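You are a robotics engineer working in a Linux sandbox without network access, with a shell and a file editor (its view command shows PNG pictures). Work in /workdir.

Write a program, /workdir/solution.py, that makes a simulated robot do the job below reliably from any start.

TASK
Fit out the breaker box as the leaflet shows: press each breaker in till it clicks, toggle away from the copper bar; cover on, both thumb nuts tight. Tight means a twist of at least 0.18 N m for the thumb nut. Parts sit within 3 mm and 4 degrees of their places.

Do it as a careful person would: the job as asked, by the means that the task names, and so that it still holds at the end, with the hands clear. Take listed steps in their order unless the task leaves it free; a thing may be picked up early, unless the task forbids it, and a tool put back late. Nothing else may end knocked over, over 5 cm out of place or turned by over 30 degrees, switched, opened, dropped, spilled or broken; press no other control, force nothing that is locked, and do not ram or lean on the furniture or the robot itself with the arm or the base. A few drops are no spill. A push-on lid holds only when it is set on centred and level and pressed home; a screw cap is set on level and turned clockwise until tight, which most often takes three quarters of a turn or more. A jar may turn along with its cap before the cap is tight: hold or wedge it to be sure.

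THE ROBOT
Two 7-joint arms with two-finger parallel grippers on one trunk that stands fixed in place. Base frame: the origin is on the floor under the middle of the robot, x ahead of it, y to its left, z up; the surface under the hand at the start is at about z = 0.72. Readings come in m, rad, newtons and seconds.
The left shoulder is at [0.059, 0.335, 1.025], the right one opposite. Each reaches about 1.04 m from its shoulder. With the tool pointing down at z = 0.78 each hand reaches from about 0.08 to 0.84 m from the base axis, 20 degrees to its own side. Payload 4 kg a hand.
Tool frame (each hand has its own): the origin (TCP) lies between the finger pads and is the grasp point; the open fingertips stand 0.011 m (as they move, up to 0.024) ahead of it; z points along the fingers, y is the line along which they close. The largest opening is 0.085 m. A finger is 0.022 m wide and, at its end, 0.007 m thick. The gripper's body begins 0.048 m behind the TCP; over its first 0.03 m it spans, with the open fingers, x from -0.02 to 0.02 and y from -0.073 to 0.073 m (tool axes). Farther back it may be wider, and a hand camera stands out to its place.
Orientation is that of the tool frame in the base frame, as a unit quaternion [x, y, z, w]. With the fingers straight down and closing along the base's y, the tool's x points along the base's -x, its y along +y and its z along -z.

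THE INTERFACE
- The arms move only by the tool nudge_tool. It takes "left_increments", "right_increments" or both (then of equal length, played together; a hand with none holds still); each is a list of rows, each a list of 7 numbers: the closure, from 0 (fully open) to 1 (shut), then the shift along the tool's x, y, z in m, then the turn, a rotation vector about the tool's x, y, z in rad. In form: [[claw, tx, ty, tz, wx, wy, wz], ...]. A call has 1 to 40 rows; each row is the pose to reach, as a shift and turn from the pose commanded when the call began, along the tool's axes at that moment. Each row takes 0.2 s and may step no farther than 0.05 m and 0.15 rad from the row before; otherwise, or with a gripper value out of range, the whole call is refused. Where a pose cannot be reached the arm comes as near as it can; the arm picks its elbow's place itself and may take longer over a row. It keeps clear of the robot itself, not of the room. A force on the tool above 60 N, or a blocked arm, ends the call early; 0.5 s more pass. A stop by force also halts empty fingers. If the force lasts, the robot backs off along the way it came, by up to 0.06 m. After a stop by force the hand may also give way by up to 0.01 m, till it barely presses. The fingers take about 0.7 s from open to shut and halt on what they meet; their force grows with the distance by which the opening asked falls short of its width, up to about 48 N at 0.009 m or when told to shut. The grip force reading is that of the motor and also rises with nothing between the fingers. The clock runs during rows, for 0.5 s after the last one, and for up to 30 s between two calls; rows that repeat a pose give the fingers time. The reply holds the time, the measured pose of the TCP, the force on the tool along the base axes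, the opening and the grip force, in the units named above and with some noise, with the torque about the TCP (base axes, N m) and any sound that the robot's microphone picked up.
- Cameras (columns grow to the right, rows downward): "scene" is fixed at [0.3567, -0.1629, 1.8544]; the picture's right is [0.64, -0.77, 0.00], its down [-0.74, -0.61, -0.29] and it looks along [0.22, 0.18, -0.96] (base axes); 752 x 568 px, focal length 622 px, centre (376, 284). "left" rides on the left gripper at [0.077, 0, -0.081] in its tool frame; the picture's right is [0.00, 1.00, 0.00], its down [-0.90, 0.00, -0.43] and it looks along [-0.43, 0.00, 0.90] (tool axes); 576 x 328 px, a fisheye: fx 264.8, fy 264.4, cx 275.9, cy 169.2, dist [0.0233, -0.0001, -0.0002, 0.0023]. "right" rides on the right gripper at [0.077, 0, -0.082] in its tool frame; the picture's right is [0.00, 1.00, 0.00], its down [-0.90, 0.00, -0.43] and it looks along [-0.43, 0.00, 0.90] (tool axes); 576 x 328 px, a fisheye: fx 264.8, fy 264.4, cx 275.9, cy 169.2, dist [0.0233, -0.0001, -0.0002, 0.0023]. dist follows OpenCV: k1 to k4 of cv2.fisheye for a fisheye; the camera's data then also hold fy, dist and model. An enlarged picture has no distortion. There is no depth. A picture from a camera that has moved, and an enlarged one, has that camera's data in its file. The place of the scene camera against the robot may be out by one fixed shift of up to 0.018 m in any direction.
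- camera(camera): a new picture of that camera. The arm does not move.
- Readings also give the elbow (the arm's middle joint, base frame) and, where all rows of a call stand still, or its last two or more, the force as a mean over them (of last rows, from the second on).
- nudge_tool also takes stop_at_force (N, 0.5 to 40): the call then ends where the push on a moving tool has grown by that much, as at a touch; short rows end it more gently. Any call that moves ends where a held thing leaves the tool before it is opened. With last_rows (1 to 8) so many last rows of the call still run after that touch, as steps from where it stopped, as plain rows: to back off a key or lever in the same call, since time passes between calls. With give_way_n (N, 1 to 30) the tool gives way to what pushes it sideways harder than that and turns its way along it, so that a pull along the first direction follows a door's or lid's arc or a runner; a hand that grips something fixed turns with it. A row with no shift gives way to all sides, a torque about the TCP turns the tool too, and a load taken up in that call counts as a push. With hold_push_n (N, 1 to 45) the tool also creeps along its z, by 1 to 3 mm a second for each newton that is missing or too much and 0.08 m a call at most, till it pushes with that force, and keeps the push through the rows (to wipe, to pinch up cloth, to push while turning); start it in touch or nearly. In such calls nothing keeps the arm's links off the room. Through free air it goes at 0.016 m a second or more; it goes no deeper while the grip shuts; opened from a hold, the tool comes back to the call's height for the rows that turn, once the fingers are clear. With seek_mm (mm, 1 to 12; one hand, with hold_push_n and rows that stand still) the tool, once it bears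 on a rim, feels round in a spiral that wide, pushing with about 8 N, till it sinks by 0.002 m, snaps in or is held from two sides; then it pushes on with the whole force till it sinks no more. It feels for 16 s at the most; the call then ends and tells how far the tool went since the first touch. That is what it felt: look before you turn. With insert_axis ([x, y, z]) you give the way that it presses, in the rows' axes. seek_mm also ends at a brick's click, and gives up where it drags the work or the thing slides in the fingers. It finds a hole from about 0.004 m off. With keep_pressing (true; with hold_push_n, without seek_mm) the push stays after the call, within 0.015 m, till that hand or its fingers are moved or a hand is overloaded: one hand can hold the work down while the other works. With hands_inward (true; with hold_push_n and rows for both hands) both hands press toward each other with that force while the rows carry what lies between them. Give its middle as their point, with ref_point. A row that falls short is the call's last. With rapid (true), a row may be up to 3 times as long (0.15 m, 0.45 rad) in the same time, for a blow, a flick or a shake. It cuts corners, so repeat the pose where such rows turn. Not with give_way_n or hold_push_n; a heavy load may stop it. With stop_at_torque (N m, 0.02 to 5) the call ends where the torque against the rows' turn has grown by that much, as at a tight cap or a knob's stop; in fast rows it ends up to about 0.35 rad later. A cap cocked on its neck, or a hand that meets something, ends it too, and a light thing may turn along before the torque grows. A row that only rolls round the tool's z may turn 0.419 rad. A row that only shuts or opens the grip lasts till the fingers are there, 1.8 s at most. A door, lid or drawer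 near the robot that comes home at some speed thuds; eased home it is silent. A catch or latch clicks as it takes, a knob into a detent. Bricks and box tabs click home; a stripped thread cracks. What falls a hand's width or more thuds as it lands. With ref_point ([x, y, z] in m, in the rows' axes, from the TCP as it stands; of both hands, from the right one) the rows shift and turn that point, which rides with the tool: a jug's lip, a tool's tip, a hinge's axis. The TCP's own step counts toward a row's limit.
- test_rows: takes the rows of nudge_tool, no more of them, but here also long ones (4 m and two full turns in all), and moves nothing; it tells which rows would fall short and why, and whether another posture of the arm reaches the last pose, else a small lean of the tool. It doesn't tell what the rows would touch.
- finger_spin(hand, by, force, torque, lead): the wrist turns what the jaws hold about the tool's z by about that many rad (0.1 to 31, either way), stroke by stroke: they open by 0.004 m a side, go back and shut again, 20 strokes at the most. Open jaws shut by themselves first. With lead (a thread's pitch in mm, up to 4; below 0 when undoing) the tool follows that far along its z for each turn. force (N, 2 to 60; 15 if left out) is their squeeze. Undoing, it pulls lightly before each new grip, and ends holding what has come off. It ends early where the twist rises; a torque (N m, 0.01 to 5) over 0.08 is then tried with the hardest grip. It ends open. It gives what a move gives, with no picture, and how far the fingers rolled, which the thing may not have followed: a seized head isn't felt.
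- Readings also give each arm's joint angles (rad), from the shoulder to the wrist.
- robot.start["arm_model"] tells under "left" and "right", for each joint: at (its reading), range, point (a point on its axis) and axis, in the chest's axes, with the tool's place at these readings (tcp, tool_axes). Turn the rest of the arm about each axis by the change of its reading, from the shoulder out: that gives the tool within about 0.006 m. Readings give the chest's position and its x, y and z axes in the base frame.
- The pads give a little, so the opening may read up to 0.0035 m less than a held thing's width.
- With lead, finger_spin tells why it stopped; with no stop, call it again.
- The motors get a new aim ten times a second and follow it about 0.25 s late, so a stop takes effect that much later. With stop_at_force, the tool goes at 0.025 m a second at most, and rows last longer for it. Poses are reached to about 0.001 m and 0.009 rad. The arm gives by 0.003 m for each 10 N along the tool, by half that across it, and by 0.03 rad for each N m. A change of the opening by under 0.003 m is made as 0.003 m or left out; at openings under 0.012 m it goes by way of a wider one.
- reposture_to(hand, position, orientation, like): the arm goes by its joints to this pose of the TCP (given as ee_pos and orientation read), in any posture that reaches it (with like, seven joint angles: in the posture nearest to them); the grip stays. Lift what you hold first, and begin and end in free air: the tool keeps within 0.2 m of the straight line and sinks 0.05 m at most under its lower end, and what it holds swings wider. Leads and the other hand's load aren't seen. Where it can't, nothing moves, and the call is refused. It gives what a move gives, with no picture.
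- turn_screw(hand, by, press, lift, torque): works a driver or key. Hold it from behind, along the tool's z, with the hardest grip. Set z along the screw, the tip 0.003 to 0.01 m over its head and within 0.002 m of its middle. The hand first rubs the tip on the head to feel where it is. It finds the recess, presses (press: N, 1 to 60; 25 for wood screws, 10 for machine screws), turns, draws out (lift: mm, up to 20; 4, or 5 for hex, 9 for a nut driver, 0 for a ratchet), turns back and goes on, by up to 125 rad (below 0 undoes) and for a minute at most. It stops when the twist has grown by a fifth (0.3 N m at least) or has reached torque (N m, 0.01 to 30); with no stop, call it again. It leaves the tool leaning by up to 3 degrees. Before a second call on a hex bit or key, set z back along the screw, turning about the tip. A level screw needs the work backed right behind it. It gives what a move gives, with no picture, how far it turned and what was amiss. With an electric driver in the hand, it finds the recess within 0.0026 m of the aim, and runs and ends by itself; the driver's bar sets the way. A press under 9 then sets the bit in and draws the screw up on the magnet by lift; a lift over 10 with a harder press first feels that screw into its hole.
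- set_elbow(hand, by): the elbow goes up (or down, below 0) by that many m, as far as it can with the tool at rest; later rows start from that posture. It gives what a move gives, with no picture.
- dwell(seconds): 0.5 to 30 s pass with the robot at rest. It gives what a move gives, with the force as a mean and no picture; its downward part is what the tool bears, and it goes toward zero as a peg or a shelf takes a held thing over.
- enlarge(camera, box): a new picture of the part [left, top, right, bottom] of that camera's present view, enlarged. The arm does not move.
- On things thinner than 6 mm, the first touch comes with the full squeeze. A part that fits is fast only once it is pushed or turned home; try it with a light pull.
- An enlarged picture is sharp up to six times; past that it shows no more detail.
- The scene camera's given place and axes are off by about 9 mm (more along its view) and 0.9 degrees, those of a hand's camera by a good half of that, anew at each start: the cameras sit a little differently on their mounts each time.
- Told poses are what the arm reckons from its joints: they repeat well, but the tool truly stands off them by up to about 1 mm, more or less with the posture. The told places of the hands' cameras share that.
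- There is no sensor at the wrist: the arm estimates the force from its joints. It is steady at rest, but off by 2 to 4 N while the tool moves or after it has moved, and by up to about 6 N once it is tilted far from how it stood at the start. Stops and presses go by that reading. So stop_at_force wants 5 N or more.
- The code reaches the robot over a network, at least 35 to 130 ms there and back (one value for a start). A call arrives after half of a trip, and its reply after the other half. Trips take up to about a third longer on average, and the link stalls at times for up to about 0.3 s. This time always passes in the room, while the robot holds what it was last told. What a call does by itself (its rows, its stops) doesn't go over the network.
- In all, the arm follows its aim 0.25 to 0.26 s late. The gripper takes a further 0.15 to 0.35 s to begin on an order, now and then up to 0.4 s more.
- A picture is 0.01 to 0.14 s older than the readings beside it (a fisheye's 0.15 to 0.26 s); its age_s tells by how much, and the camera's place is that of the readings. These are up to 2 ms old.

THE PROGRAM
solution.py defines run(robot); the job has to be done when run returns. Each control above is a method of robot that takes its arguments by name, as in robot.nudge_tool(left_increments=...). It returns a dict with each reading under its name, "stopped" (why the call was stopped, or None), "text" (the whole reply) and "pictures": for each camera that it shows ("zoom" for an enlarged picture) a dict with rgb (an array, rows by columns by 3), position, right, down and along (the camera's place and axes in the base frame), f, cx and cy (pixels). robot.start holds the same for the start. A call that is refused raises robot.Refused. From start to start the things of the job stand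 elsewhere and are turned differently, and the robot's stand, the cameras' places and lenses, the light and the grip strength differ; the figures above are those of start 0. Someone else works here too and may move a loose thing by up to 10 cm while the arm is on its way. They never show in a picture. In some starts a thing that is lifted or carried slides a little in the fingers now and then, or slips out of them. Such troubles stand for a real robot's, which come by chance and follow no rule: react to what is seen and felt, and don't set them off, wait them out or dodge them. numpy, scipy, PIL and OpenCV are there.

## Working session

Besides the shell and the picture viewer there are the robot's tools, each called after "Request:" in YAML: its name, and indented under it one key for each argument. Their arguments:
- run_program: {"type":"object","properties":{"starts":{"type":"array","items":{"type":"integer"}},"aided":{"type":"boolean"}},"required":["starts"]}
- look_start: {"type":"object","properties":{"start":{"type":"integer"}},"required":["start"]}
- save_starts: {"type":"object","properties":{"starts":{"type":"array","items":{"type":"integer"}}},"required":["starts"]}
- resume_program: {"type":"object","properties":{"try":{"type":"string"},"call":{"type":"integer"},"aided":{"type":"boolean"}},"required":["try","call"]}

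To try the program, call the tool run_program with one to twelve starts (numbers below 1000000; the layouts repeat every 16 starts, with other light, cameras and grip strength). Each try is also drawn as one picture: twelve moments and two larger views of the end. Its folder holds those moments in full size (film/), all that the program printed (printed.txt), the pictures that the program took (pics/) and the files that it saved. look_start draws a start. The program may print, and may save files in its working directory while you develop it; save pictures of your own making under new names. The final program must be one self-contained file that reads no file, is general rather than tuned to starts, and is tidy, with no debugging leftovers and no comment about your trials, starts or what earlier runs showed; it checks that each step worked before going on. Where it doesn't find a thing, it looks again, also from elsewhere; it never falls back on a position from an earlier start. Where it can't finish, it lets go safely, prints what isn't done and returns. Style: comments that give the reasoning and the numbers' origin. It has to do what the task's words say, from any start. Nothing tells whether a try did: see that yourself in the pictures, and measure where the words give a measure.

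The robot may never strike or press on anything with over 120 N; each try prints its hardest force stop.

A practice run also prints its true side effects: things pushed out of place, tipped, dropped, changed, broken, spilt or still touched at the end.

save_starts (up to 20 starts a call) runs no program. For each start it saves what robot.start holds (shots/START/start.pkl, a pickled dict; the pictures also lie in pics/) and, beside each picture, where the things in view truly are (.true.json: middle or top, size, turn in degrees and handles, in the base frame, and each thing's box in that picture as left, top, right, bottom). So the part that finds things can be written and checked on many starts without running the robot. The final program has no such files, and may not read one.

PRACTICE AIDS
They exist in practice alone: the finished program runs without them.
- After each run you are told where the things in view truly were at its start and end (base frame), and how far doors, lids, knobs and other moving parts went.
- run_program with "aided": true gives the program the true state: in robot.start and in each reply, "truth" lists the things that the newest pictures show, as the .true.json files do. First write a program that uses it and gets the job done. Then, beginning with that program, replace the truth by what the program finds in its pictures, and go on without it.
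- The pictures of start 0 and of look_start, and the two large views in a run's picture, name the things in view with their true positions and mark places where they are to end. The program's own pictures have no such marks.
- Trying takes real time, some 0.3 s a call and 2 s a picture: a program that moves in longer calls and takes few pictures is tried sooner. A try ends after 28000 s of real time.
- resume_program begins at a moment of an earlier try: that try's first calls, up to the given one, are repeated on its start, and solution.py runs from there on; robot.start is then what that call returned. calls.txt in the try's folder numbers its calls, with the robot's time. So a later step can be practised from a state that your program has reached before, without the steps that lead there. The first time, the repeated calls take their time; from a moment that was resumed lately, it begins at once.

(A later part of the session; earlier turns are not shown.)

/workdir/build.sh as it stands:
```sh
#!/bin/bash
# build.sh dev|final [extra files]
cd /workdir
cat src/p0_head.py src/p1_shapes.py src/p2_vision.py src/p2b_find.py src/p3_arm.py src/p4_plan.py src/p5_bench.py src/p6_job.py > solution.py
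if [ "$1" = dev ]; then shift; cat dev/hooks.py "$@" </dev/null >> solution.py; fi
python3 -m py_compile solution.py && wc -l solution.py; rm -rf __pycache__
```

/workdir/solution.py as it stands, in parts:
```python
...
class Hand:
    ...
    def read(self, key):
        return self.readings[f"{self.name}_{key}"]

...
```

```bash
cd /workdir; cat src/p5_bench.py
```

```text
# ---------------------------------------------------------------------------- the bench

# How far a thing may be off where it was last seen, and where it is taken to lie flat.
SLIGHT = [3 * MM] * 3 + [4 * DEG] * 3
FLAT = [3 * MM, 3 * MM, 1 * MM, 0.05 * DEG, 0.05 * DEG, 3 * DEG]
ON_STUD = [1.5 * MM, 1.5 * MM, 4 * MM, 0.05 * DEG, 0.05 * DEG, 0.05 * DEG]
SHOVED = [15 * MM, 15 * MM, 0.02 * MM, 0.01 * DEG, 0.01 * DEG, 10 * DEG]
FINE = (5, 4, 3, 2, 1.5, 1, 1)


class Bench:
    """What is known of the things on the table, and the moves and looks that keep it true."""

    def __init__(self, robot):
        readings = {key: value for key, value in robot.start.items() if key != "pictures"}
        self.hands = [Hand(robot, name, readings) for name in ("left", "right")]
        self.table = 0.72                  # as told, till the box has been measured
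        self.box = self.board = None
        self.fixed, self.loose = [], []
        self.fitted = 0                    # how many of the kit's parts have become one with the box
        self.overlooked = 0                # how many parts the last full search did not find
        self.doubt = 0                     # how often the latest trouble has come before
        self.chance = np.random.default_rng(0)

    def doubted(self, costs):
        """When a trouble repeats itself, chance gets a say, so that another way is tried."""
        return costs + self.chance.uniform(0, 0.6 * self.doubt, np.shape(costs))

    def note(self, fitted):
        """Takes so many of the kit's parts to be in their places."""
        self.fitted, rest = fitted, KIT[len(ROW):fitted]
        self.box.shape = box_shape([kind.slots for kind in ROW[:fitted]],
                                   COVER_KIND in rest, (-1, 1)[:rest.count(NUT_KIND)])

    def things(self, but=None):
        return [thing for thing in self.fixed + self.loose if thing is not but]

    def screens(self, but=None):
        """The things that may hide another."""
        held = [hand.load for hand in self.hands if hand.load]
        return [thing for thing in self.things() + held if thing not in (but, self.board)]

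    def terrain(self, but=None):
        return Terrain(self.things(but), self.table)

    # ------------------------------------------------------------------ moving

    @staticmethod
    def berth(hand):
        """Where a hand waits, out of the other's way."""
        return shift(0.41, 0.49 * hand.side, 1.02) @ turn(z=hand.side * np.pi / 2) @ FINGERS_DOWN

    def travel(self, hand, target):
        for other in self.hands:
            if other is not hand and gap(other.tool, self.berth(other))[0] > 0.03:
                self.move(other, self.berth(other))
        self.move(hand, target)

    def move(self, hand, target):
        """Takes a hand over everything to a pose in free air."""
        joints = np.array(hand.read("joint angles"))
        if joints[1] < -0.2 or joints[5] < 0:          # shoulder or wrist bent the other way than planned
            self.unwind(hand)
        for attempt in range(3):
            way = self.way(hand, target)
            if way is not None:
                if way[0, 2, 3] > hand.commanded[2, 3] + 8 * MM:
                    hand.play([way[0]])    # a call of its own, so that the corner isn't cut
                reply = hand.play([*way[1:], target], settle=1, stride=0.035 if hand.load else 0.045)
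                self.mind_load(hand, reply)
                if not reply["stopped"] and not hand.is_at(target):
                    hand.commanded = hand.tool
                    hand.play([target], settle=1)
                if hand.is_at(target):
                    return
            if attempt < 2:
                self.unwind(hand)
        raise Trouble(f"the {hand.name} hand does not get to {target[:3, 3].round(2)}")

    def way(self, hand, target):
        if hand.is_at(target, 15 * MM, 10 * DEG):
            return np.array([hand.commanded, target])
        terrain, points = self.terrain(), hand_points(round(hand.read("grip_width") / MM), OPEN / MM)
        if hand.load:
            points = np.vstack([points, apply(hand.hold, hand.load.shape.skin)])
        # A breaker may slide down by a pad's length, 37.5 mm, and still be held. The other
        # parts are gripped by 21 mm at most, and go low so that they would not fall far.
        clearance = 40 * MM if hand.load and hand.load.kind in ROW else 25 * MM
        ways = (lifted(way, terrain, points, clearance) for way in ways_to(hand, target))
        return next((way for way in ways if can_follow(hand, way)), None)

    def unwind(self, hand):
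        """Takes a hand up, and the arm by its joints to an easy posture over the near side of the table.

        That is done in steps of 0.25 rad, as a wide swing of the tool may be refused.
        """
        hand.commanded = hand.tool
        hand.play([shift(z=max(self.table + 0.24 - hand.tool[2, 3], 0)) @ hand.tool])
        now = np.array(hand.read("joint angles"))
        easy = hand.kinematics.solve([pose((0.52, 0.3 * hand.side, 1.03), self.berth(hand)[:3, :3])])[0][0]
        postures = np.linspace(now, easy, int(np.abs(easy - now).max() / 0.25) + 2)[1:]
        for joints, tool in zip(postures, hand.kinematics.forward(postures)[0]):
            with suppress(Trouble):        # the next step may be granted all the same
                hand.call("reposture_to", hand=hand.name, like=joints.tolist(),
                          position=np.maximum(tool[:3, 3], (-1, -1, self.table + 0.22)).tolist(),
                          orientation=Rotation.from_matrix(tool[:3, :3]).as_quat().tolist())
        hand.commanded = hand.tool
        self.mind_load(hand, hand.readings)

    def mind_load(self, hand, reply):
        """Keeps the held thing's pose up to date, and notices when the fingers have lost their grip."""
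        thing = hand.load
        if thing:
            thing.pose = hand.tool @ hand.hold
            if ("left the tool" in (reply["stopped"] or "")
                    or hand.read("grip_width") < (hand.grasp.width - 6) * MM):
                if hand.set_opening(0) < 2 * MM:
                    hand.load = None
                raise Trouble(f"the {thing.kind.name} slipped in the {hand.name} hand", thing.middle)

    # ------------------------------------------------------------------ looking

    def look_at(self, point, distance, radius=1.0, hands=None, earlier=(), slant=0.0):
        """Takes a picture of a point from a pose that is easy to get to.

        The line of sight slants from the upright by about the given angle, and differs
        from those of the earlier views. The point lies 10 degrees over the camera's axis,
        well clear of the fingers.
        """
        sight, terrain, options = np.array([0, -np.sin(10 * DEG), np.cos(10 * DEG)]), self.terrain(), []
        for hand in hands or [hand for hand in self.hands if not hand.load]:
            back = shift(*-apply(hand.lens, distance * sight))
            tools = np.array([shift(*point) @ turn(z=yaw) @ FINGERS_DOWN @ turn(roll * DEG, pitch * DEG) @ back
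                              for yaw in np.arange(12) * 30 * DEG
                              for roll, pitch in product((-25, -12, 0, 12, 25), (-15, 0, 15))])
            lines = (tools @ hand.lens)[:, :3, :3] @ sight
            costs = hand.kinematics.solve(tools)[1] + 4 * np.abs(np.arccos(-lines[:, 2].clip(-1, 1)) - slant)
            costs += [2 * length + 0.4 * angle for length, angle in (gap(hand.commanded, tool) for tool in tools)]
            for view in earlier:
                costs += 6 * ramp(lines @ unit(point - view.camera[:3, 3]), np.cos(35 * DEG), 1)
            costs[terrain.headroom(tools, hand_points(OPEN / MM))[-1] < 15 * MM] = np.inf
            costs = self.doubted(costs)
            options.append((costs.min(), hand, tools[costs.argmin()]))
        cost, hand, tool = min(options, key=lambda option: option[0])
        if not np.isfinite(cost):
            return []
        hand.opening = OPEN
        self.travel(hand, tool)
        return [hand.look(point, radius)]

    def find_box(self):
        """Finds the box, and sets both cameras right by it."""
        for hand in self.hands:
            if hand.read("grip_width") < OPEN - 1 * MM:
                hand.set_opening(OPEN)
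            views, trials = [hand.look()], []
            for x, y in product((-6 * MM, 0, 6 * MM), repeat=2):
                hand.mount = shift(x, y)
                trials.append((calibrate(hand, views, None, (6, 6, 4, 2, 1, 1), [1] * 6)[1], hand.mount))
            hand.mount = max(trials, key=lambda trial: trial[0])[1]
        views = [hand.first_view for hand in self.hands]
        for y in (None, 0.0, 0.25, -0.25, 0.45, -0.45):
            if y is not None:
                views = self.look_at(np.array([0.58, y, self.table]), 0.36)
            found = find(BOX_KIND, views, (0.6, 0), (0.3, 0.6), self.table + 12 * MM) if views else []
            if found:
                break
        else:
            raise Trouble("the box is nowhere to be seen")
        self.box = found[0]
        self.fixed = [self.box]
        self.box.pose[2, 3] = np.mean([self.tune_camera(hand) for hand in self.hands[::-1]])
        self.table = self.box.pose[2, 3] - 12 * MM

    def tune_camera(self, hand):
        """Looks at the box with the hand turned three ways, for the camera's mount and colour cast.

        Gives the height of the box's base.
        """
        for _ in range(3):
            views = []
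            for yaw in hand.side * np.array([0, 80, 150]) * DEG:
                # Drawn toward the hand's own side, the nearest of these poses that it reaches.
                centre = turn(z=yaw)[:3, 0] * -0.02 + self.box.middle * [1, 1, 0] + [0, 0, self.table + 0.24]
                tools = [shift(*centre + back * np.array([-1, 0.6 * hand.side, 0])) @ turn(z=yaw) @ FINGERS_DOWN
                         for back in np.arange(0, 0.16, 0.02)]
                reached = np.flatnonzero(np.isfinite(hand.kinematics.solve(tools)[1]))
                if len(reached):
                    self.travel(hand, tools[reached[0]])
                    views.append(hand.look())
            mount = hand.mount
            found = find(BOX_KIND, views[-1:], self.box.middle, (0.14, 0.14), self.box.pose[2, 3])
            start = levelled((found or [self.box])[0].pose)
            place, support = calibrate(hand, views, start, (6, 5, 3, 2, 1.5, 1.5, 1.5),
                                       [0.01, 0.01, 0.01, 1e-5, 1e-5, 0.05])
            self.box.pose = place
            if min(fit(BOX, place, [view], FLAT, (1.5,))[1] for view in views) > 0.6:
                break
            hand.mount = mount             # the views disagree: the box may have been moved between them
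        else:
            raise Trouble(f"the {hand.name} camera's pictures of the box don't agree")
        # The box's tabs are a neutral grey.
        tabs = apply(place, lattice((-142, -120, 120, 142), (-9, 9), (BOX_TOP,)))
        grey = np.median(np.vstack([view.sample(view.rgb, view.project(tabs))[view.shows(tabs)]
                                    for view in views]), axis=0)
        hand.balance = np.float32(grey.mean() / grey)
        return place[2, 3]

    def sweep(self, again=0):
        """Pictures of the whole board and the table round it; with again, of all the table and from other sides."""
        frame, views = (self.board or self.box).pose, []
        for along in np.arange(0.45, -0.5, -0.13) * (1 if self.hands[1].tool[1, 3] > -0.3 else -1):
            for across in ((0.03,), (-0.33, -0.12, 0.14), (0.14, -0.1, -0.3))[again]:
                point = apply(frame, (along, across, 0))
                hand = self.hands[int(point[1] < 0)]
                views += self.look_at(point, 0.33 - 0.03 * again, hands=[hand], slant=15 * DEG * (again > 1))
        return views

    def find_fixtures(self, views):
        """The leaflet, and the board in front of it.

        The board's edges, wood on wood, rate as little as 0.3, so it is only looked for
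        close to where the box and the leaflet put it.
        """
        def best(shape, guess, steps):
            fits = (fit(shape, guess @ shift(x, y), views, [0.02, 0.02, 1e-4, 1e-4, 1e-4, 0.03],
                        (18, 10, 5, 3, 2), self.screens()) for x, y in product(steps * 0.03, repeat=2))
            return Thing(None, max(fits, key=lambda pair: pair[1] - 2 * gap(guess, pair[0])[0])[0], shape)

        leaflet = best(LEAFLET, self.box.pose @ shift(0.04, 0.214, -12 * MM), np.arange(-3, 4))
        self.board = best(BOARD, leaflet.pose @ shift(y=-0.169), np.arange(-1, 2))
        self.fixed += [self.board, leaflet, Thing(None, self.board.pose, WALL)]

    def missing(self, *kinds):
        """How many parts of these kinds, or of any, are still to go in and not known."""
        known = [thing.kind for thing in self.loose + [hand.load for hand in self.hands if hand.load]]
        return sum(KIT[self.fitted:].count(kind) - known.count(kind) for kind in kinds or set(KIT))

    def look_round(self, point, distance, radius=1.0, count=2, earlier=()):
        """The earlier pictures, and more of a point from other sides."""
        views = list(earlier)
        for _ in range(count):
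            views += self.look_at(point, distance, radius, earlier=views, slant=20 * DEG * bool(views))
        return views

    def take_stock(self, near=None):
        """Makes sure that every part is known: looks round a point, then into the box, then over all the table."""
        if near is not None:
            point = np.r_[near[:2], self.table + 0.02]
            views = self.look_round(point, 0.3)
            self.update(views)
            for point, count in ((point, 1), (self.box.middle, 3)):
                if self.missing() > self.overlooked:
                    views = self.look_round(point, 0.27, count=count, earlier=views)
                    self.update(views, fallen=True)
        for again in range(3):
            if self.missing() <= self.overlooked:
                return
            views = self.sweep(again)
            if self.board is None:
                self.find_fixtures(views)
            self.update(views, fallen=again == 2)
        self.overlooked = self.missing()

    def update(self, views, fallen=False):
        """Checks the known things against the views, and looks in them for those missing.

        With fallen, those are also looked for on their heads, aslant, on other parts, on the box and in it.
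        """
        if not views:
            return
        self.check_box(views)
        for thing in list(self.loose):
            if self.in_sight(thing, views) and not self.confirm(thing, views):
                self.loose.remove(thing)
        eyes, top = np.array([view.camera[:2, 3] for view in views]), apply(self.board.pose, TABLE_TOP)[:, :2]
        low, high = np.clip([eyes.min(axis=0) - 0.3, eyes.max(axis=0) + 0.3], top.min(axis=0), top.max(axis=0))
        for kind in dict.fromkeys(KIT):
            for search in self.searches(kind, views, (low + high) / 2, (high - low) / 2)[:None if fallen else 1]:
                for thing in search() if self.missing(kind) else ():
                    if self.missing(kind):
                        self.admit(thing, views)

    def searches(self, kind, views, centre, extent):
        """Ways to look for a kind of part: at rest on the table or the board, then wherever it may have fallen."""
        def at(height, ways):
            places = guesses(kind, views, centre, extent, self.table + height * MM, self.screens(), ways)
            patience = kind.tries * (3 if ways is kind.leans else 1)
            return sift(kind, places, views, self.screens(), self.missing(kind), patience)

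        def at_seat():
            place = self.box.pose @ SEATS[self.fitted] @ shift(z=3 * MM)
            return sift(kind, place[None], views, self.screens(), 1, 1) if KIT[self.fitted] is kind else []

        def anyhow():
            known = [thing.pose for thing in self.loose if thing.kind is kind]
            known += [self.box.pose @ seat for other, seat in zip(KIT[:self.fitted], SEATS) if other is kind]
            places = tumbled_guesses(kind, views, centre, extent, self.table, self.things(), self.screens(), known)
            return sift(kind, places, views, self.screens(), self.missing(kind), 250, 14)

        def on_head():
            for spot in stray_spots(kind.on_head.paints[0][0], views, centre, extent, self.table, self.screens()):
                if self.missing(kind):
                    found = find(kind.on_head, views, spot, (45 * MM, 45 * MM), self.table + 6 * MM, self.screens())
                    yield from (Thing(kind, thing.pose) for thing in found)

        if kind is COVER_KIND:             # too flat to lie any way; it may lie on the box or lean on it
            return [partial(at, 20, kind.rests), at_seat, partial(at, 95, kind.rests),
                    partial(at, 6, kind.leans), partial(at, 75, kind.leans)]
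        return [partial(at, 7, kind.rests), at_seat, *[on_head] * (kind in ROW), anyhow]

    def admit(self, thing, views):
        """Adds a thing to the known ones, if two pictures bear it out.

        What a single one shows may be something else, farther along its line of sight.
        """
        views = best_views(views, thing, self.screens())
        self.loose.append(thing)
        if len(views) < 2:
            views += self.look_round(thing.middle, 0.27, thing.shape.radius + 60 * MM)
        if len(views) < 2 or not self.confirm(thing, views):
            self.loose.remove(thing)

    def in_sight(self, thing, views):
        corners = apply(thing.pose, thing.shape.corners)
        return any(view.shows(corners, self.screens(thing)).mean() > 0.7 for view in views)

    def confirm(self, thing, views):
        """Fits a thing anew, if it is still about where it was."""
        kind, others = thing.kind, self.screens(thing)
        views = best_views(views, thing, others)
        if not views:
            return False
        value, place = merit(kind, thing.pose, views, SLIGHT, FINE, others)
        # A nut looks much the same in many poses, so it is always held against the others.
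        if value < 0.8 or kind is NUT_KIND:
            low = apply(thing.pose, thing.shape.corners)[:, 2].min()
            rivals = find(kind, views, thing.middle, [thing.shape.radius + 20 * MM] * 2, low, others)
            # On its head, a breaker's two ends differ only by the notch.
            starts = [thing.pose, thing.pose @ turn(z=np.pi)][:1 + is_on_head(kind, thing.pose)]
            for rival_value, rival in ([merit(kind, start, views, ROUGH, (9, 6, 4, 2.5, 1.5, 1), others)
                                        for start in starts]
                                       + [merit(kind, rival.pose, views, SLIGHT, FINE, others) for rival in rivals]):
                if rival_value > value + 0.04:
                    value, place = rival_value, rival
        if value < SURE:
            return False
        if kind is NUT_KIND:
            place = right_way_up(place, views[0])
            value = merit(kind, place, views, SLIGHT, (1,), others)[0]
        # One view tells little of height and tilt. So what may lie flat on the table or on
        # the board is taken to do so, unless that fits worse. A nut is too small to tell 10 degrees.
        lean, allowance = (13, 0.15) if kind is NUT_KIND else (8, 0.04)
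        for rest in kind.rests:
            level = turn(*swing(place[:3, :3] @ rest[2, :3], (0, 0, 1)))
            if gap(level, np.eye(4))[1] < lean * DEG:
                flat = moved(place, to_vector(level), thing.shape.middle)
                low = apply(flat, thing.shape.corners)[:, 2].min()
                floor = min((self.table, self.table + 12 * MM), key=lambda z: abs(z - low))
                flat = shift(z=(floor - low) * (abs(floor - low) < 4.5 * MM)) @ flat
                flat_value, flat = merit(kind, flat, views, FLAT, (3, 2, 1.5, 1), others)
                place = flat if flat_value > value - allowance else place
        thing.pose = place
        return True

    def check_box(self, views):
        """Fits the box anew where the views show enough of it. Tells whether its place is still known."""
        def shown(view, place):
            return len(view.visible_edges(box.shape, place, others))

        box, others = self.box, self.screens(self.box)
        views = sorted(views, key=lambda view: -shown(view, box.pose))[:3]
        if not views or shown(views[0], box.pose) < 60:
            return True
        place, support = fit(box.shape, box.pose, views, SHOVED, (4, 3, 2, 1.5, 1), others)
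        if support < 0.55:                 # it has been shoved, by up to 10 cm and 30 degrees
            for x, y, yaw in sorted(product(range(-5, 6), range(-5, 6), range(-3, 4)), key=np.linalg.norm):
                guess = box.pose @ shift(x * 0.02, y * 0.02) @ turn(z=yaw * 10 * DEG)
                place, support = fit(box.shape, guess, views, SHOVED, (16, 10, 6, 3, 2, 1.5), others)
                if support > 0.7 and shown(views[0], place) >= 60:
                    break
            else:
                return False
        # The rim's two edges lie 2.7 mm apart, and a fit may take the one for the other.
        for x, y in ((2.7, 0), (-2.7, 0), (0, 2.7), (0, -2.7)):
            other = fit(box.shape, place @ shift(x * MM, y * MM), views, SHOVED, (1.5, 1, 1), others)
            place, support = max((place, support), other, key=lambda pair: pair[1])
        box.pose = levelled(place)
        return True
```

```bash
cd /workdir; sed -n 1,330p src/p6_job.py
```

```text
# ---------------------------------------------------------------------------- handling

class Handler(Bench):
    """Picks things up, turns them round by way of the table, and sets them down."""

    def __init__(self, robot):
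        super().__init__(robot)
        self.failed = {}                   # grasps that went wrong, by thing

    def free_spots(self, kind):
        """Spots on the bare table in front of the board, the nearest to the robot's middle first."""
        terrain = self.terrain()
        along, across = kind.shape.radius + 10 * MM, min(kind.shape.radius + 10 * MM, 85 * MM)
        around = block(np.linspace(-along, along, 25), np.linspace(-across, across, 15), (0,))
        frames = [self.board.pose @ shift(x, -0.255) for x in np.arange(-7, 8) * 0.06]
        return sorted((frame[:3, 3] for frame in frames
                       if terrain.heights[terrain.cells(apply(frame, around))].max() < self.table + 1 * MM),
                      key=lambda spot: abs(spot[1]))[:6:2]

    def resting_places(self, kind):
        """Poses at those spots: upright, or on one of its other faces, from which it can be stood up."""
        yaws = heading(self.board.pose) + np.arange(0, 360, 180 if kind is COVER_KIND else 45) * DEG
        rests = kind.rests[:3] if kind is NUT_KIND else kind.rests
        return np.array([shift(spot[0], spot[1], self.table) @ turn(z=yaw)
                         @ shift(*-apply(rest, kind.shape.middle)[:2]) @ rest
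                         for spot, rest, yaw in product(self.free_spots(kind), rests, yaws)]).reshape(-1, 4, 4)

    def fetch(self, kind, seat, lift):
        """Gets a part into a hand, held as it goes in, and that high over its seat in the box."""
        for _ in range(12):
            goal = self.box.pose @ seat
            plan = Plan(self.hands, self.terrain(), kind, goal, self.resting_places(kind))
            hand = self.pick_best(plan, kind)
            for _ in range(4):
                if hand is None or not self.held_right(hand, goal):
                    break
                self.travel(hand, shift(z=lift) @ goal @ inverse(hand.hold))
                self.aim(hand)
                before, goal = goal, self.box.pose @ seat
                if self.held_right(hand, goal) and gap(before, goal)[0] < 8 * MM:
                    return hand
            if hand:
                self.set_aside(hand, plan.places[1:], plan.value[1:])
        raise Trouble(f"the {kind.name} would not be held the right way")

    def pick_best(self, plan, kind):
        """Picks up the part of a kind that is easiest to get to the plan's goal, and gives the hand.

        Where there is no grasp for it, it is only worked free.
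        """
        things = [thing for thing in self.loose if thing.kind is kind]
        if not things:
            self.overlooked = 0
            raise Trouble(f"no {kind.name} is to be seen")
        # A grasp that leads nowhere is the last resort: the part is then put down as it hangs.
        onward = np.minimum(plan.onward, 25)
        # One that has fallen on the box or into it is in the way there, and goes first.
        thing = min(list(filter(self.is_over_box, things)) or things,
                    key=lambda thing: self.pick_costs(thing, GRASPS[kind], onward).min())
        means = [lambda: self.try_grasps(thing, GRASPS[kind], onward),
                 lambda: kind is not COVER_KIND and self.try_grasps(thing, odd_grasps(kind)),
                 lambda: self.drag_clear(plan, thing)]
        first = len(self.failed.get(thing, ())) // 2 % len(means)      # each means gets two tries in turn
        if not any(attempt() for attempt in means[first:] + means[:first]):
            self.make_room(thing)
        return next((hand for hand in self.hands if hand.load is thing), None)

    def is_over_box(self, thing):
        return np.all(np.abs(apply(inverse(self.box.pose), thing.middle)[:2]) < BOX.bounds[1, :2])

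    def pick_costs(self, thing, grasps, onward):
        """What each hand and grasp costs. Of the poses that look alike, the thing is given the best."""
        place, yaws = thing.pose, [0]
        if thing.kind is COVER_KIND:
            yaws = [np.pi * (place[:3, 0] @ self.box.pose[:3, 0] < 0)]
        if thing.kind is NUT_KIND:         # at its resting places, its x points up
            on_face = abs(place[2, 2]) > 0.98
            yaws = np.arange(12) * 30 * DEG if on_face else [np.arctan2(place[2, 1], place[2, 0])]
        places = np.array([place @ turn(z=yaw) for yaw in yaws])
        costs = cost_table(self.hands, grasps, self.terrain(thing), places) + np.expand_dims(onward, -1)
        best = costs.min(axis=(0, 1)).argmin()
        thing.pose, costs = places[best], self.doubted(costs[:, :, best])
        for hand, failed in self.failed.get(thing, ()):
            alike = [within(failed.tool, grasp.tool, 15 * MM, 25 * DEG) for grasp in grasps]
            costs[self.hands.index(hand), alike] += 3
        return costs

    def try_grasps(self, thing, grasps, onward=0):
        """Goes for a thing with the best of these grasps. Tells whether any is within reach."""
        costs = self.pick_costs(thing, grasps, onward)
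        h, g = np.unravel_index(costs.argmin(), costs.shape)
        if np.isfinite(costs[h, g]) and self.grip(self.hands[h], thing, grasps[g]):
            self.take_up(self.hands[h])
        return np.isfinite(costs[h, g])

    def drag_ways(self, plan, thing, terrain):
        """Ways to slide a thing to where it can be taken, as lists of shifts, the best first."""
        rays, ways = [turn(z=heading(self.box.pose) + angle)[:3, 0] for angle in np.arange(12) * 30 * DEG], []
        for ray, length in product(rays, (0.03, 0.06, 0.1, 0.15, 0.21)):
            # It may first have to come 2 cm off a wall.
            bent = [np.linspace(0, length, 7)[:, None] * ray + bend for bend in (0, *0.02 * np.array(rays[::3]))]
            rooms = [terrain.headroom([shift(*step) @ thing.pose for step in way], thing.shape.skin) for way in bent]
            crowding = [np.mean(room < -2 * MM) if room[0].min() > -2 * MM else np.inf for room in rooms]
            if np.isfinite(min(crowding)):
                ways.append((10 * min(crowding) + 10 * length, bent[np.argmin(crowding)]))
        rated = []
        for cost, way in ways:             # it swivels under the fingers by up to 40 degrees
            ends = np.array([moved(thing.pose, np.r_[way[-1], 0, 0, yaw * DEG], thing.shape.middle)
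                             for yaw in (0, 30, -30)])
            costs = cost_table(self.hands, GRASPS[thing.kind], terrain, ends) + plan.onward[:, :, None]
            costs = costs.min(axis=(0, 1))
            if np.isfinite(costs[0]):
                rated.append((self.doubted(cost + np.minimum(costs, 25).mean()), way))
        return [way for _, way in sorted(rated, key=lambda pair: pair[0])]

    def drag_clear(self, plan, thing):
        """Slides a thing out of a corner that the open fingers don't get into. Tells whether there is a way.

        The shut fingers press on its top, and may lean any way for that.
        """
        terrain, own = self.terrain(thing), Terrain([thing], self.table)
        centre = apply(thing.pose, thing.shape.skin).mean(axis=0)
        top, tools = np.r_[centre[:2], own.heights[own.cells(centre)]], []
        for lean, toward, yaw in product((10, 25, 40), *[np.arange(12) * 30 * DEG] * 2):
            tool = turn(z=toward) @ turn(y=lean * DEG) @ turn(z=yaw) @ FINGERS_DOWN
            tips = apply(tool, gripper_shape(0).corners)
            tools.append(shift(*top - tips[tips[:, 2] < tips[:, 2].min() + 1 * MM].mean(axis=0)) @ tool)
        for way in self.drag_ways(plan, thing, terrain)[:8] if top[2] > centre[2] else ():
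            costs = self.doubted(np.max([grasp_costs(self.hands, terrain, shift(*step) @ tools, hand_points(0))
                                         for step in (np.zeros(3), *way[::2])], axis=0))
            if np.isfinite(costs.min()):
                h, k = np.unravel_index(costs.argmin(), costs.shape)
                if self.come_over(self.hands[h], thing, tools[k], 0):
                    self.drag(self.hands[h], thing, tools[k], way)
                return True
        return False

    def drag(self, hand, thing, tool, way):
        """The pads cling better than the board: under 9 N from above, a breaker slides with 2."""
        hand.play([shift(z=15 * MM) @ tool @ ENTRY, shift(z=15 * MM) @ tool], stride=0.015)
        hand.feel(shift(z=-6 * MM) @ tool, 6, 9 * MM)
        if hand.is_at(tool, 5 * MM):
            press = dict(hold_push_n=9, insert_axis=(-tool[2, :3]).tolist())
            hand.play([hand.commanded], settle=5, **press)
            hand.play([shift(*step) @ hand.commanded for step in way], stride=0.008, **press)
        hand.commanded = hand.tool
        hand.play([hand.commanded @ ENTRY, HOVER @ hand.commanded @ ENTRY], stride=0.02)
        self.loose.remove(thing)
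        self.take_stock(thing.middle + (hand.tool - HOVER @ tool @ ENTRY)[:3, 3])

    def make_room(self, blocked):
        """Sets aside the nearest neighbour that can be taken, of those that come within 4 cm."""
        def distance(thing):
            return thing.shape.depths(apply(inverse(thing.pose) @ blocked.pose, blocked.shape.skin)).min()

        for thing in sorted(self.loose, key=distance):
            if thing is not blocked and distance(thing) < 0.04:
                places, grasps = self.resting_places(thing.kind), GRASPS[thing.kind]
                onward = cost_table(self.hands, grasps, self.terrain(), places).min(axis=2, initial=np.inf)
                if self.try_grasps(thing, grasps, onward):
                    for hand in self.hands:
                        if hand.load:
                            self.set_aside(hand, places, 0)
                    return
        self.loose.remove(blocked)         # it may not be what it seemed, and is looked for anew
        raise Trouble(f"no hand gets at the {blocked.kind.name}", blocked.middle)

    def come_over(self, hand, thing, tool, opening):
        """Brings a hand over a pose at a thing. Tells whether a last look shows that where the plan had it."""
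        planned, hand.opening = thing.pose, opening
        self.travel(hand, HOVER @ tool @ ENTRY)
        if not self.confirm(thing, [hand.look(thing.middle, thing.shape.radius + 25 * MM)]):
            # It may just show badly from there.
            if not self.confirm(thing, self.look_round(thing.middle, 0.25, thing.shape.radius + 40 * MM)):
                self.loose.remove(thing)
                self.take_stock(thing.middle)
                return False
            hand.opening = opening
            self.travel(hand, HOVER @ tool @ ENTRY)
        hand.commanded = hand.tool
        if thing.kind is NUT_KIND:         # any turn about its axis looks the same
            thing.pose = thing.pose @ turn(z=heading(inverse(thing.pose) @ planned))
        return within(planned, thing.pose, 5 * MM, 6 * DEG)

    def grip(self, hand, thing, grasp):
        """Shuts the fingers on a thing, unless it turns out to lie elsewhere."""
        failed = self.failed.setdefault(thing, [])
        failed.append((hand, grasp))       # till it has worked
        if not self.come_over(hand, thing, thing.pose @ grasp.tool, OPEN):
            failed.pop()
            return False
        tool, hand.opening = thing.pose @ grasp.tool, grasp.opening * MM
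        hand.play([shift(z=30 * MM) @ tool @ ENTRY], settle=3)
        if not hand.feel(tool @ ENTRY, 8)["stopped"]:
            hand.commanded = hand.tool     # so that what the arm has missed by so far is made up
            hand.feel(tool, 8)
        if not hand.is_at(tool):
            hand.play([tool @ ENTRY])
            raise Trouble(f"the fingers met something on their way to the {thing.kind.name}", thing.middle)
        width = hand.set_opening(0)
        if abs(width - grasp.width * MM) > 4 * MM:
            hand.set_opening(grasp.opening * MM)
            hand.play([tool @ ENTRY])
            raise Trouble(f"the grip on the {thing.kind.name} is {width / MM:.0f} mm wide", thing.middle)
        del self.failed[thing]
        self.loose.remove(thing)
        hand.load, hand.hold, hand.grasp = thing, inverse(grasp.tool), grasp
        return True

    def take_up(self, hand):
        """Lifts what has just been gripped, and makes sure that it has come along.

        From under a tab of the box it first comes out the way that rubs least.
        """
        def rub(step):
            depth = -min(self.box.shape.depths(both + share * step).min() for share in (0.33, 0.67, 1))
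            return max(depth, 0) + 0.03 * np.linalg.norm(step[:2])

        thing, into_box = hand.load, inverse(self.box.pose)
        skin, height = apply(into_box @ thing.pose, thing.shape.skin), 35 * MM
        both = np.vstack([skin[::2], apply(into_box @ hand.commanded, gripper_shape(round(hand.grasp.width)).skin)])
        from_box = self.is_over_box(thing)
        if from_box:
            height = max(height, (STUD_TOP + 5) * MM - skin[:, 2].min())
        if UNDER_TABS.depths(skin).min() < 0:
            steps = [apply(turn(z=angle), (length, 0, rise)) * MM
                     for length, rise, angle in product((6, 12, 18, 26, 36), (2, 8, 16, 26), np.arange(12) * 30 * DEG)]
            steps = [step for step in steps if UNDER_TABS.depths(skin + step).min() > 0]
            step = min(steps, key=rub, default=np.zeros(3))
            self.mind_load(hand, hand.feel(shift(*self.box.pose[:3, :3] @ step) @ hand.commanded, 12))
            height -= step[2]
        self.lift(hand, height)
        if not self.check_hold(hand):
            # It may hang by the very tips, and would then plough through what it is carried over.
            if not from_box:
                hand.feel(shift(z=-height) @ hand.commanded, 6)
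                self.let_go(hand)
            raise Trouble(f"the {thing.kind.name} did not come up with the fingers", thing.middle)

    def grasp_in_box(self, kind, place):
        """The handiest hand and grasp for a part that is in its place, where the fingers have room."""
        grasps = [grasp for grasp in GRASPS[kind] if grasp.final]
        tools = np.array([place @ grasp.tool for grasp in grasps])
        costs = self.doubted(grasp_costs(self.hands, None, tools, None, free=True)
                             + [[np.dot((2, 0.2), gap(hand.tool, tool)) for tool in tools] for hand in self.hands])
        h, g = np.unravel_index(costs.argmin(), costs.shape)
        return self.hands[h], grasps[g]

    def lift(self, hand, height):
        """Goes straight up. What turns out to be caught is let go rather than torn at."""
        target = shift(z=height) @ hand.commanded
        self.mind_load(hand, hand.play([target], settle=1, stop_at_force=20))
        if hand.load and hand.tool[2, 3] < target[2, 3] - 8 * MM:
            thing = hand.load
            self.let_go(hand)
            raise Trouble(f"the {thing.kind.name} is caught on something", thing.middle)

    def check_hold(self, hand, view=None):
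        """Measures how the held thing sits in the fingers; it may have slid or swung between the pads.

        Tells whether the picture showed that.
        """
        thing = hand.load
        view = view or hand.look(apply(hand.tool @ hand.hold, thing.shape.middle), thing.shape.radius + 20 * MM)
        leeway = [4 * MM, 0.3 * MM, 4 * MM, (3 if thing.kind is COVER_KIND else 0.4) * DEG, 8 * DEG, 0.4 * DEG]
        pads, others = shift(z=fingertip(hand.grasp.width * MM) - 8 * MM), self.screens(thing)
        due = len(view.visible_edges(thing.shape, view.tool @ inverse(hand.grasp.tool), others))
        best, hold = 0.45, None            # a white breaker that mirrors the wood rates only 0.55
        for slide in sorted(product((0, -11, 11, -24, 24, -42, 42), (0, -6, 6, -12, 12), (0, 6, -6, 12)),
                            key=np.linalg.norm):
            angle, x, z = slide
            guess = view.tool @ pads @ shift(x * MM, 0, z * MM) @ turn(y=angle * DEG) @ inverse(pads) @ hand.hold
            place, support = fit(thing.shape, guess, [view], leeway, (4, 3, 2, 1, 0.7, 0.7), others, view.tool[:3, :3])
            # A pose that shows few edges is easily borne out, and the longer a slide, the rarer.
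            support *= min(len(view.visible_edges(thing.shape, place, others)) / max(due, 1), 1) ** 0.5
            support -= 0.003 * np.linalg.norm(slide)
            if support > best:
                best, hold = support, inverse(view.tool) @ place
            if best > (0.8 if any(slide) else 0.7):
                break
        if hold is not None:
            hand.hold, thing.pose = hold, view.tool @ hold
        return hold is not None

    def held_right(self, hand, goal):
        """Whether the hand holds its load as it has to go in, and reaches the goal with it."""
        slide = to_vector(hand.hold @ hand.grasp.tool)
        # The pads take 21 mm of a cover's handle, 13 of a breaker's nose and 9 of a nut.
        sideways, down, lean = {COVER_KIND: (12, 10, 10), NUT_KIND: (2, 3.5, 4)}.get(hand.load.kind, (2.5, 6, 4))
        tool = goal @ inverse(hand.hold)
        return (hand.grasp.final
                and abs(slide[0]) < sideways * MM and slide[2] < down * MM and abs(slide[4]) < lean * DEG
                and np.isfinite(hand.kinematics.solve([tool, HOVER @ tool], any_roll=True)[1]).all())

    def set_aside(self, hand, places, values):
        """Sets the held thing down at the best of the places, and lets go."""
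        thing, terrain, points = hand.load, self.terrain(), hand_points(hand.grasp.width, hand.grasp.opening)
        values = self.doubted(values + np.zeros(len(places)))
        for _ in range(4):
            hold = hand.hold
            costs = values + grasp_costs([hand], terrain, places @ inverse(hold), points)[0]
            if not np.isfinite(costs.min(initial=np.inf)):
                return self.put_down(hand)
            place = places[costs.argmin()]
            self.travel(hand, shift(z=25 * MM) @ place @ inverse(hold))
            self.check_hold(hand)
            if gap(hold, hand.hold)[1] < 3 * DEG:
                break
        hand.commanded = hand.tool
        height = self.lower(hand, shift(z=-1.5 * MM) @ place)
        self.let_go(hand)
        thing.pose = place
        self.loose.append(thing)
        if height > 10 * MM:
            raise Trouble(f"the {thing.kind.name} touched down too early", thing.middle)

    def put_down(self, hand):
        """Lowers whatever the fingers hold onto the table just as it hangs, and looks how it has come to lie.

        It is turned about the upright by chance, so that other grasps come within reach.
        On the way, it passes over the box even if it hangs 75 mm under the fingertips.
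        """
        thing, tilt = hand.load, pose(rotation=hand.tool[:3, :3])
        tools = [shift(spot[0], spot[1], self.table + 0.2) @ turn(z=yaw * 45 * DEG) @ tilt
                 for spot, yaw in product(self.free_spots(thing.kind), self.chance.permutation(8))]
        reached = [tool for tool in tools if np.isfinite(hand.kinematics.solve([tool, shift(z=-0.17) @ tool])[1]).all()]
        if reached:
            self.travel(hand, reached[0])
```

```bash
cd /workdir; sed -n 330,600p src/p6_job.py
```

```text
            self.travel(hand, reached[0])
            hand.play([shift(z=-0.07) @ reached[0]], settle=1)
        room = self.terrain().headroom([hand.commanded], hand_points(hand.grasp.width, hand.grasp.opening))[0, 0]
        hand.feel(shift(z=2 * MM - room) @ hand.commanded, 6)
        where = hand.tool[:3, 3]
        self.let_go(hand)
        self.take_stock(where)

    def let_go(self, hand):
        hand.set_opening(hand.grasp.opening * MM)
        hand.load, hand.commanded = None, hand.tool
        entry = hand.commanded @ ENTRY
        hand.play([entry, entry, HOVER @ entry], stride=0.02)

    def free_hands(self):
        """Takes both hands up from the work, and sets down what they hold."""
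        for hand in self.hands:
            hand.commanded = hand.tool
            if hand.load and abs(hand.read("grip_width") / MM - hand.grasp.width) > 5:
                hand.grasp = Grasp((0, 0, 0), (0, 0, -1), (0, 1, 0), round(hand.read("grip_width") / MM), 0.0)
            if hand.tool[2, 3] < self.table + 0.19:
                self.lift(hand, self.table + 0.2 - hand.tool[2, 3])
            if hand.load and self.check_hold(hand):
                self.set_aside(hand, self.resting_places(hand.load.kind), 0)
            elif hand.load:
                self.put_down(hand)

    def aim(self, hand):
        """Measures the held part and the box in one picture, so that the arm's own errors drop out."""
        view = hand.look()
        hand.commanded = view.tool
        if not self.check_hold(hand, view):
            raise Trouble(f"the {hand.load.kind.name} does not sit in the fingers as it should")
        if not self.check_box([view]):
            raise Trouble("the box is not where it was", self.box.middle)

    def lower(self, hand, place, force=6):
        """Moves the held part to a pose till it touches, and tells how high over that it ended."""
        self.mind_load(hand, hand.feel(place @ inverse(hand.hold), force, 4.5 * MM))
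        return hand.load.pose[2, 3] - place[2, 3]

    @staticmethod
    def is_fast(hand):
        """Eases off, and tries the held part with a light pull.

        4 mm of the arm's give make 10 N at most, which leaves the box standing.
        """
        hand.play([hand.commanded], settle=7, hold_push_n=1)
        hand.commanded = start = hand.tool
        hand.play([shift(z=4 * MM) @ start], settle=3)
        rise = hand.tool[2, 3] - start[2, 3]
        if rise < 1.8 * MM:
            hand.play([start], settle=2)
        return rise < 1.8 * MM


# ---------------------------------------------------------------------------- the job

class Job(Handler):
    """The steps of the leaflet."""

    def __init__(self, robot):
        super().__init__(robot)
        self.steps = [("finding the box", self.find_box), ("finding the parts", self.take_stock),
                      *((f"the {kind.name} in place {k + 1}", partial(self.fit_breaker, kind, SEATS[k]))
                        for k, kind in enumerate(ROW)),
                      ("the cover", partial(self.put_cover_on, SEATS[-3])),
                      ("the left thumb nut", partial(self.fit_nut, len(KIT) - 2)),
                      ("the right thumb nut", partial(self.fit_nut, len(KIT) - 1))]

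    def insist(self, step):
        """Does a step; after trouble it frees the hands, looks again and starts over."""
        texts, where, self.doubt = [], None, 0
        while len(texts) < 14:
            try:
                if texts and self.board:
                    self.free_hands()
                    self.take_stock(where)
                step()
                return True
            except (Trouble, ValueError) as trouble:           # the latter: a fit with nothing to go by
                print(f"Trouble: {trouble}.")
                where, self.doubt = getattr(trouble, "where", None), texts.count(str(trouble))
                texts.append(str(trouble))
        return False

    def finish(self):
        """Lets go of everything and takes the hands away from the work."""
        for action in (self.free_hands, self.free_hands,
                       *(partial(self.move, hand, self.berth(hand)) for hand in self.hands)):
            try:
                action()
            except Trouble as trouble:
                print(f"Trouble: {trouble}.")

    def fit_breaker(self, kind, seat):
        hand = self.grip_in_slot(kind, seat) or self.bring_to_slot(kind, seat)
        for push in (14, 22, 30, 38, 45):  # a push fit takes up to 45 N
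            if not hand.clicked:
                hand.play([hand.commanded], settle=7, hold_push_n=push)
        if not hand.clicked:               # the arm gives 3 mm for 10 N, so this makes it 53 N
            hand.play([shift(z=-2.5 * MM) @ hand.commanded], settle=3)
        hand.play([hand.commanded], settle=9, hold_push_n=2)
        if not hand.clicked and not self.is_fast(hand):
            raise Trouble(f"the {kind.name} did not click in", self.box.middle)
        self.note(self.fitted + 1)
        self.let_go(hand)

    def grip_in_slot(self, kind, seat):
        """Grips a breaker that has dropped into its slot. It may have clicked, so it isn't lifted. Gives the hand."""
        for thing in list(self.loose):
            if thing.kind is kind and within(self.box.pose @ seat, thing.pose, 5 * MM, 4 * DEG):
                hand, grasp = self.grasp_in_box(kind, thing.pose)
                hand.clicked = False
                if not self.grip(hand, thing, grasp):
                    raise Trouble(f"the {kind.name} is not in its slot after all", thing.middle)
                return hand

    def bring_to_slot(self, kind, seat):
        """Fetches a breaker and lowers it onto its clip. Gives the hand."""
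        hand = self.fetch(kind, seat, 85 * MM)
        hand.clicked = False
        # It comes down 2.5 mm clear of its neighbour, to just over the 5.5 mm high dividers.
        clear = shift(2.5 * MM * bool(self.fitted))
        if self.lower(hand, self.box.pose @ seat @ clear @ shift(z=16 * MM), 8) > 3 * MM:
            raise Trouble(f"the {kind.name} met something over its slot", self.box.middle)
        for aside in (0, 1.2, -1.2):
            self.aim(hand)
            goal = self.box.pose @ seat @ shift(aside * MM)
            if not self.held_right(hand, goal):
                raise Trouble(f"the {kind.name} has slid in the fingers")
            self.lower(hand, shift(z=10 * MM) @ goal, 10)
            # In its slot it meets the clip 2 mm over its seat; on a divider it stands 7 mm over.
            if self.lower(hand, shift(z=-1 * MM) @ goal) < 5 * MM:
                return hand
            self.lower(hand, shift(z=16 * MM) @ goal @ clear, 20)
        raise Trouble(f"the {kind.name} does not go down into its slot", self.box.middle)

    def put_cover_on(self, seat):
        self.check_box(self.look_at(self.box.middle, 0.28))
        hand = self.fetch(COVER_KIND, seat, 32 * MM)
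        # Its holes leave the studs 1.5 mm all round. On a stud or a breaker it stands 11 mm high.
        for x, y in ((0, 0), (0, 1.5), (0, -1.5), (1.5, 0), (-1.5, 0)):
            self.lower(hand, self.box.pose @ seat @ shift(x * MM, y * MM, 16 * MM), 10)
            if self.lower(hand, self.box.pose @ seat @ shift(x * MM, y * MM, -1.5 * MM)) < 4.5 * MM:
                break
            self.lower(hand, self.box.pose @ seat @ shift(z=25 * MM), 20)
            self.aim(hand)
        else:
            raise Trouble("the cover does not go down over the studs", self.box.middle)
        cover = hand.load
        self.let_go(hand)
        self.loose.append(cover)
        for look in (lambda: [hand.look()], lambda: self.look_round(self.box.middle, 0.28)):
            views = look()
            self.check_box(views)
            if self.confirm(cover, views) and within(self.box.pose @ seat, cover.pose, 4 * MM, 1.5 * DEG):
                self.loose.remove(cover)
                return self.note(self.fitted + 1)
        raise Trouble("the cover does not lie flat on the box", self.box.middle)

    def fit_nut(self, number):
        seat = SEATS[number]
        if self.fitted == number:
            self.start_nut(seat)
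            self.note(self.fitted + 1)
        self.tighten(self.find_on_stud(seat))
        if (inverse(self.box.pose @ seat) @ self.find_on_stud(seat))[2, 3] > 2.5 * MM:
            raise Trouble("the thumb nut is not down on the cover")

    def start_nut(self, seat):
        """Sets a nut on a stud and turns it till the thread has taken it."""
        top = seat @ shift(z=(STUD_TOP - NUT_SEAT) * MM)
        for nut in self.loose:             # one that was lost on the stud may be fast on it
            place = inverse(self.box.pose @ top) @ nut.pose
            if nut.kind is NUT_KIND and np.linalg.norm(place[:2, 3]) < 3 * MM and place[2, 2] > 0.98:
                return self.loose.remove(nut)
        hand = self.fetch(NUT_KIND, top, 25 * MM)
        back = self.wind_back(hand, top)
        # The thread takes a nut that is up to 2.5 mm off the stud's axis.
        for x, y in ((0, 0), (2, 0), (-2, 0), (0, 2), (0, -2)):
            self.lower(hand, self.box.pose @ top @ shift(z=18 * MM) @ back, 20)
            self.aim(hand)
            goal = self.box.pose @ top @ shift(x * MM, y * MM) @ back
            if not self.held_right(hand, goal):
                raise Trouble("the thumb nut has slid in the fingers")
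            self.lower(hand, shift(z=5 * MM) @ goal, 10)
            self.lower(hand, shift(z=-6 * MM) @ goal)
            hand.play([hand.commanded], settle=5, hold_push_n=6)
            nut = hand.commanded @ hand.hold
            turning = [nut @ turn(z=-angle) @ inverse(hand.hold) for angle in np.linspace(0, 2, 16)]
            self.mind_load(hand, hand.play(turning, hold_push_n=6))
            if self.is_fast(hand):
                return self.let_go(hand)
            self.lift(hand, 12 * MM)
        raise Trouble("the thumb nut does not take the thread", hand.load.middle)

    def wind_back(self, hand, top):
        """Turns the held nut over its stud till the last joint has 2 rad to go clockwise. Gives that turn.

        Where there is a choice, the camera is brought to the outer side, from which it sees the box.
        """
        def stance(yaw):
            return self.box.pose @ top @ shift(z=25 * MM) @ turn(z=yaw) @ inverse(hand.hold)

        roll = hand.kinematics.sense * hand.read("joint angles")[6]
        yaws = roll - np.linspace(0.4 - JOINT_HIGH[6], JOINT_HIGH[6] - 2.3, 13)
        outward = self.box.pose[:3, :3] @ unit(top[:3, 3])
        yaw = max(yaws, key=lambda yaw: stance(yaw)[:3, 0] @ outward - 0.1 * abs(yaw))
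        self.mind_load(hand, hand.play([stance(angle) for angle in np.linspace(0, yaw, 8)], settle=1))
        return turn(z=yaw)

    def find_on_stud(self, seat):
        """The pose of a nut that was put on its stud, as seen from two sides."""
        views = self.look_round(apply(self.box.pose @ seat, NUT.middle), 0.2, 0.12)
        self.check_box(views)
        value, place = max((merit(NUT_KIND, self.box.pose @ seat @ shift(z=height * MM), views, ON_STUD, FINE, ())
                            for height in (0, THREAD / 2, THREAD)), key=lambda pair: pair[0])
        if value > SURE:
            return place
        if self.doubt:                     # not there at a second look either
            self.note(self.fitted - 1)
        raise Trouble("the thumb nut is not on its stud", place[:3, 3])

    def tighten(self, nut):
        """Runs the nut at a pose down its thread, and tightens it."""
        hand, grasp = self.grasp_in_box(NUT_KIND, nut)
        hand.grasp, hand.opening = grasp, grasp.opening * MM
        # With the tips 9 mm over the hub's end, the fingers turn over the breakers' noses.
        tool = nut @ shift(z=1.5 * MM) @ grasp.tool
        self.travel(hand, shift(z=35 * MM) @ tool)
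        view = hand.look(apply(nut, NUT.middle), 40 * MM)
        value, seen = merit(NUT_KIND, nut, [view], FLAT, FINE, ())
        hand.commanded, tool = view.tool, shift(*(seen - nut)[:2, 3]) @ tool
        if value > SURE:
            hand.play([shift(z=20 * MM) @ tool], settle=2)
            hand.commanded = hand.tool
            hand.feel(tool, 8)
        if not hand.is_at(tool):
            raise Trouble("the fingers do not get round the thumb nut")
        # 0.18 N m are asked for, and the wrist's reckoning is good to 0.1. The pads of a weak grip may
        # slip before 0.3; where that keeps happening, a smaller margin has to do.
        torque = max(0.3 - 0.04 * self.doubt, 0.22)
        for _ in range(6):
            reply = hand.call("finger_spin", hand=hand.name, by=31, lead=1.0, torque=torque)
            tight = "torque" in (reply["stopped"] or "") and reply["fingers rolled"] < 1.5
            if tight:                      # one more pull, for good measure
                hand.call("finger_spin", hand=hand.name, by=1.5, lead=1.0, torque=0.4)
            if tight or "nothing" in (reply["stopped"] or ""):
                break
        hand.commanded, hand.opening = hand.tool, hand.read("grip_width")
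        self.let_go(hand)
        if not tight:
            raise Trouble("the thumb nut does not get tight")


def run(robot):
    job = Job(robot)
    while job.steps and job.insist(job.steps[0][1]):
        job.steps.pop(0)
    job.finish()
    print("Not done: " + ", ".join(name for name, _ in job.steps) if job.steps else "Done.")
```

```bash
cd /workdir; ./build.sh final; wc -l solution.py; awk 'length>120' solution.py | wc -l; python3 -m pyflakes solution.py 2>&1 | head; python3 -c "import ast;ast.parse(open('solution.py').read())"; grep -nE "open\(|pickle|truth|/tmp|imwrite|\.save" solution.py | head; diff /tmp/final_054.py solution.py; cp solution.py /tmp/final_056.py; cp -r src /tmp/src_056
```

```text
2237 solution.py
2237 solution.py
0
python3.13: No module named pyflakes
1111,1112c1111
< @lru_cache(maxsize=None)
< def odd_grasps(shape):
---
> def odd_breaker_grasps(shape):
1131a1131,1152
> def odd_nut_grasps():
>     """For a nut in a tight spot: from all round, with the tips only 2.5 mm past where the pads touch it.
> 
>     The pads close across the disc, on its faces, or level on one that leans on its hub.
>     """
>     grasps = []
>     for (slant, cost), yaw, angle in product(((0, 0), (90, 1), (-90, 1), (55, 3), (-55, 3)), *[range(0, 360, 15)] * 2):
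>         axes = (turn(z=yaw * DEG) @ turn(x=slant * DEG) @ turn(y=angle * DEG))[:3, :3].T
>         points = NUT.corners @ axes.T / MM                     # across the pads, closing, forward
>         x, y, z = np.transpose([points[np.abs(points[:, 1] - face) < 0.3].mean(axis=0)
>                                 for face in (points[:, 1].min(), points[:, 1].max())])
>         grasps += [Grasp((x.mean() + aside, y.mean(), z.max() + 2.5) @ axes, axes[2], axes[1],
>                          round(np.ptp(y) - 1), cost + abs(aside) / 7, play=4.5)
>                    for aside in (0, 7, -7) if np.ptp(x) / 2 + abs(aside) < 9 and (abs(slant) < 90 or yaw == 0)]
>     return grasps
> 
> 
> @lru_cache(maxsize=None)
> def odd_grasps(kind):
>     return odd_nut_grasps() if kind is NUT_KIND else odd_breaker_grasps(kind.shape)
> 
> 
1688c1709
<                  lambda: kind in ROW and self.try_grasps(thing, odd_grasps(kind.shape)),
---
>                  lambda: kind is not COVER_KIND and self.try_grasps(thing, odd_grasps(kind)),
```

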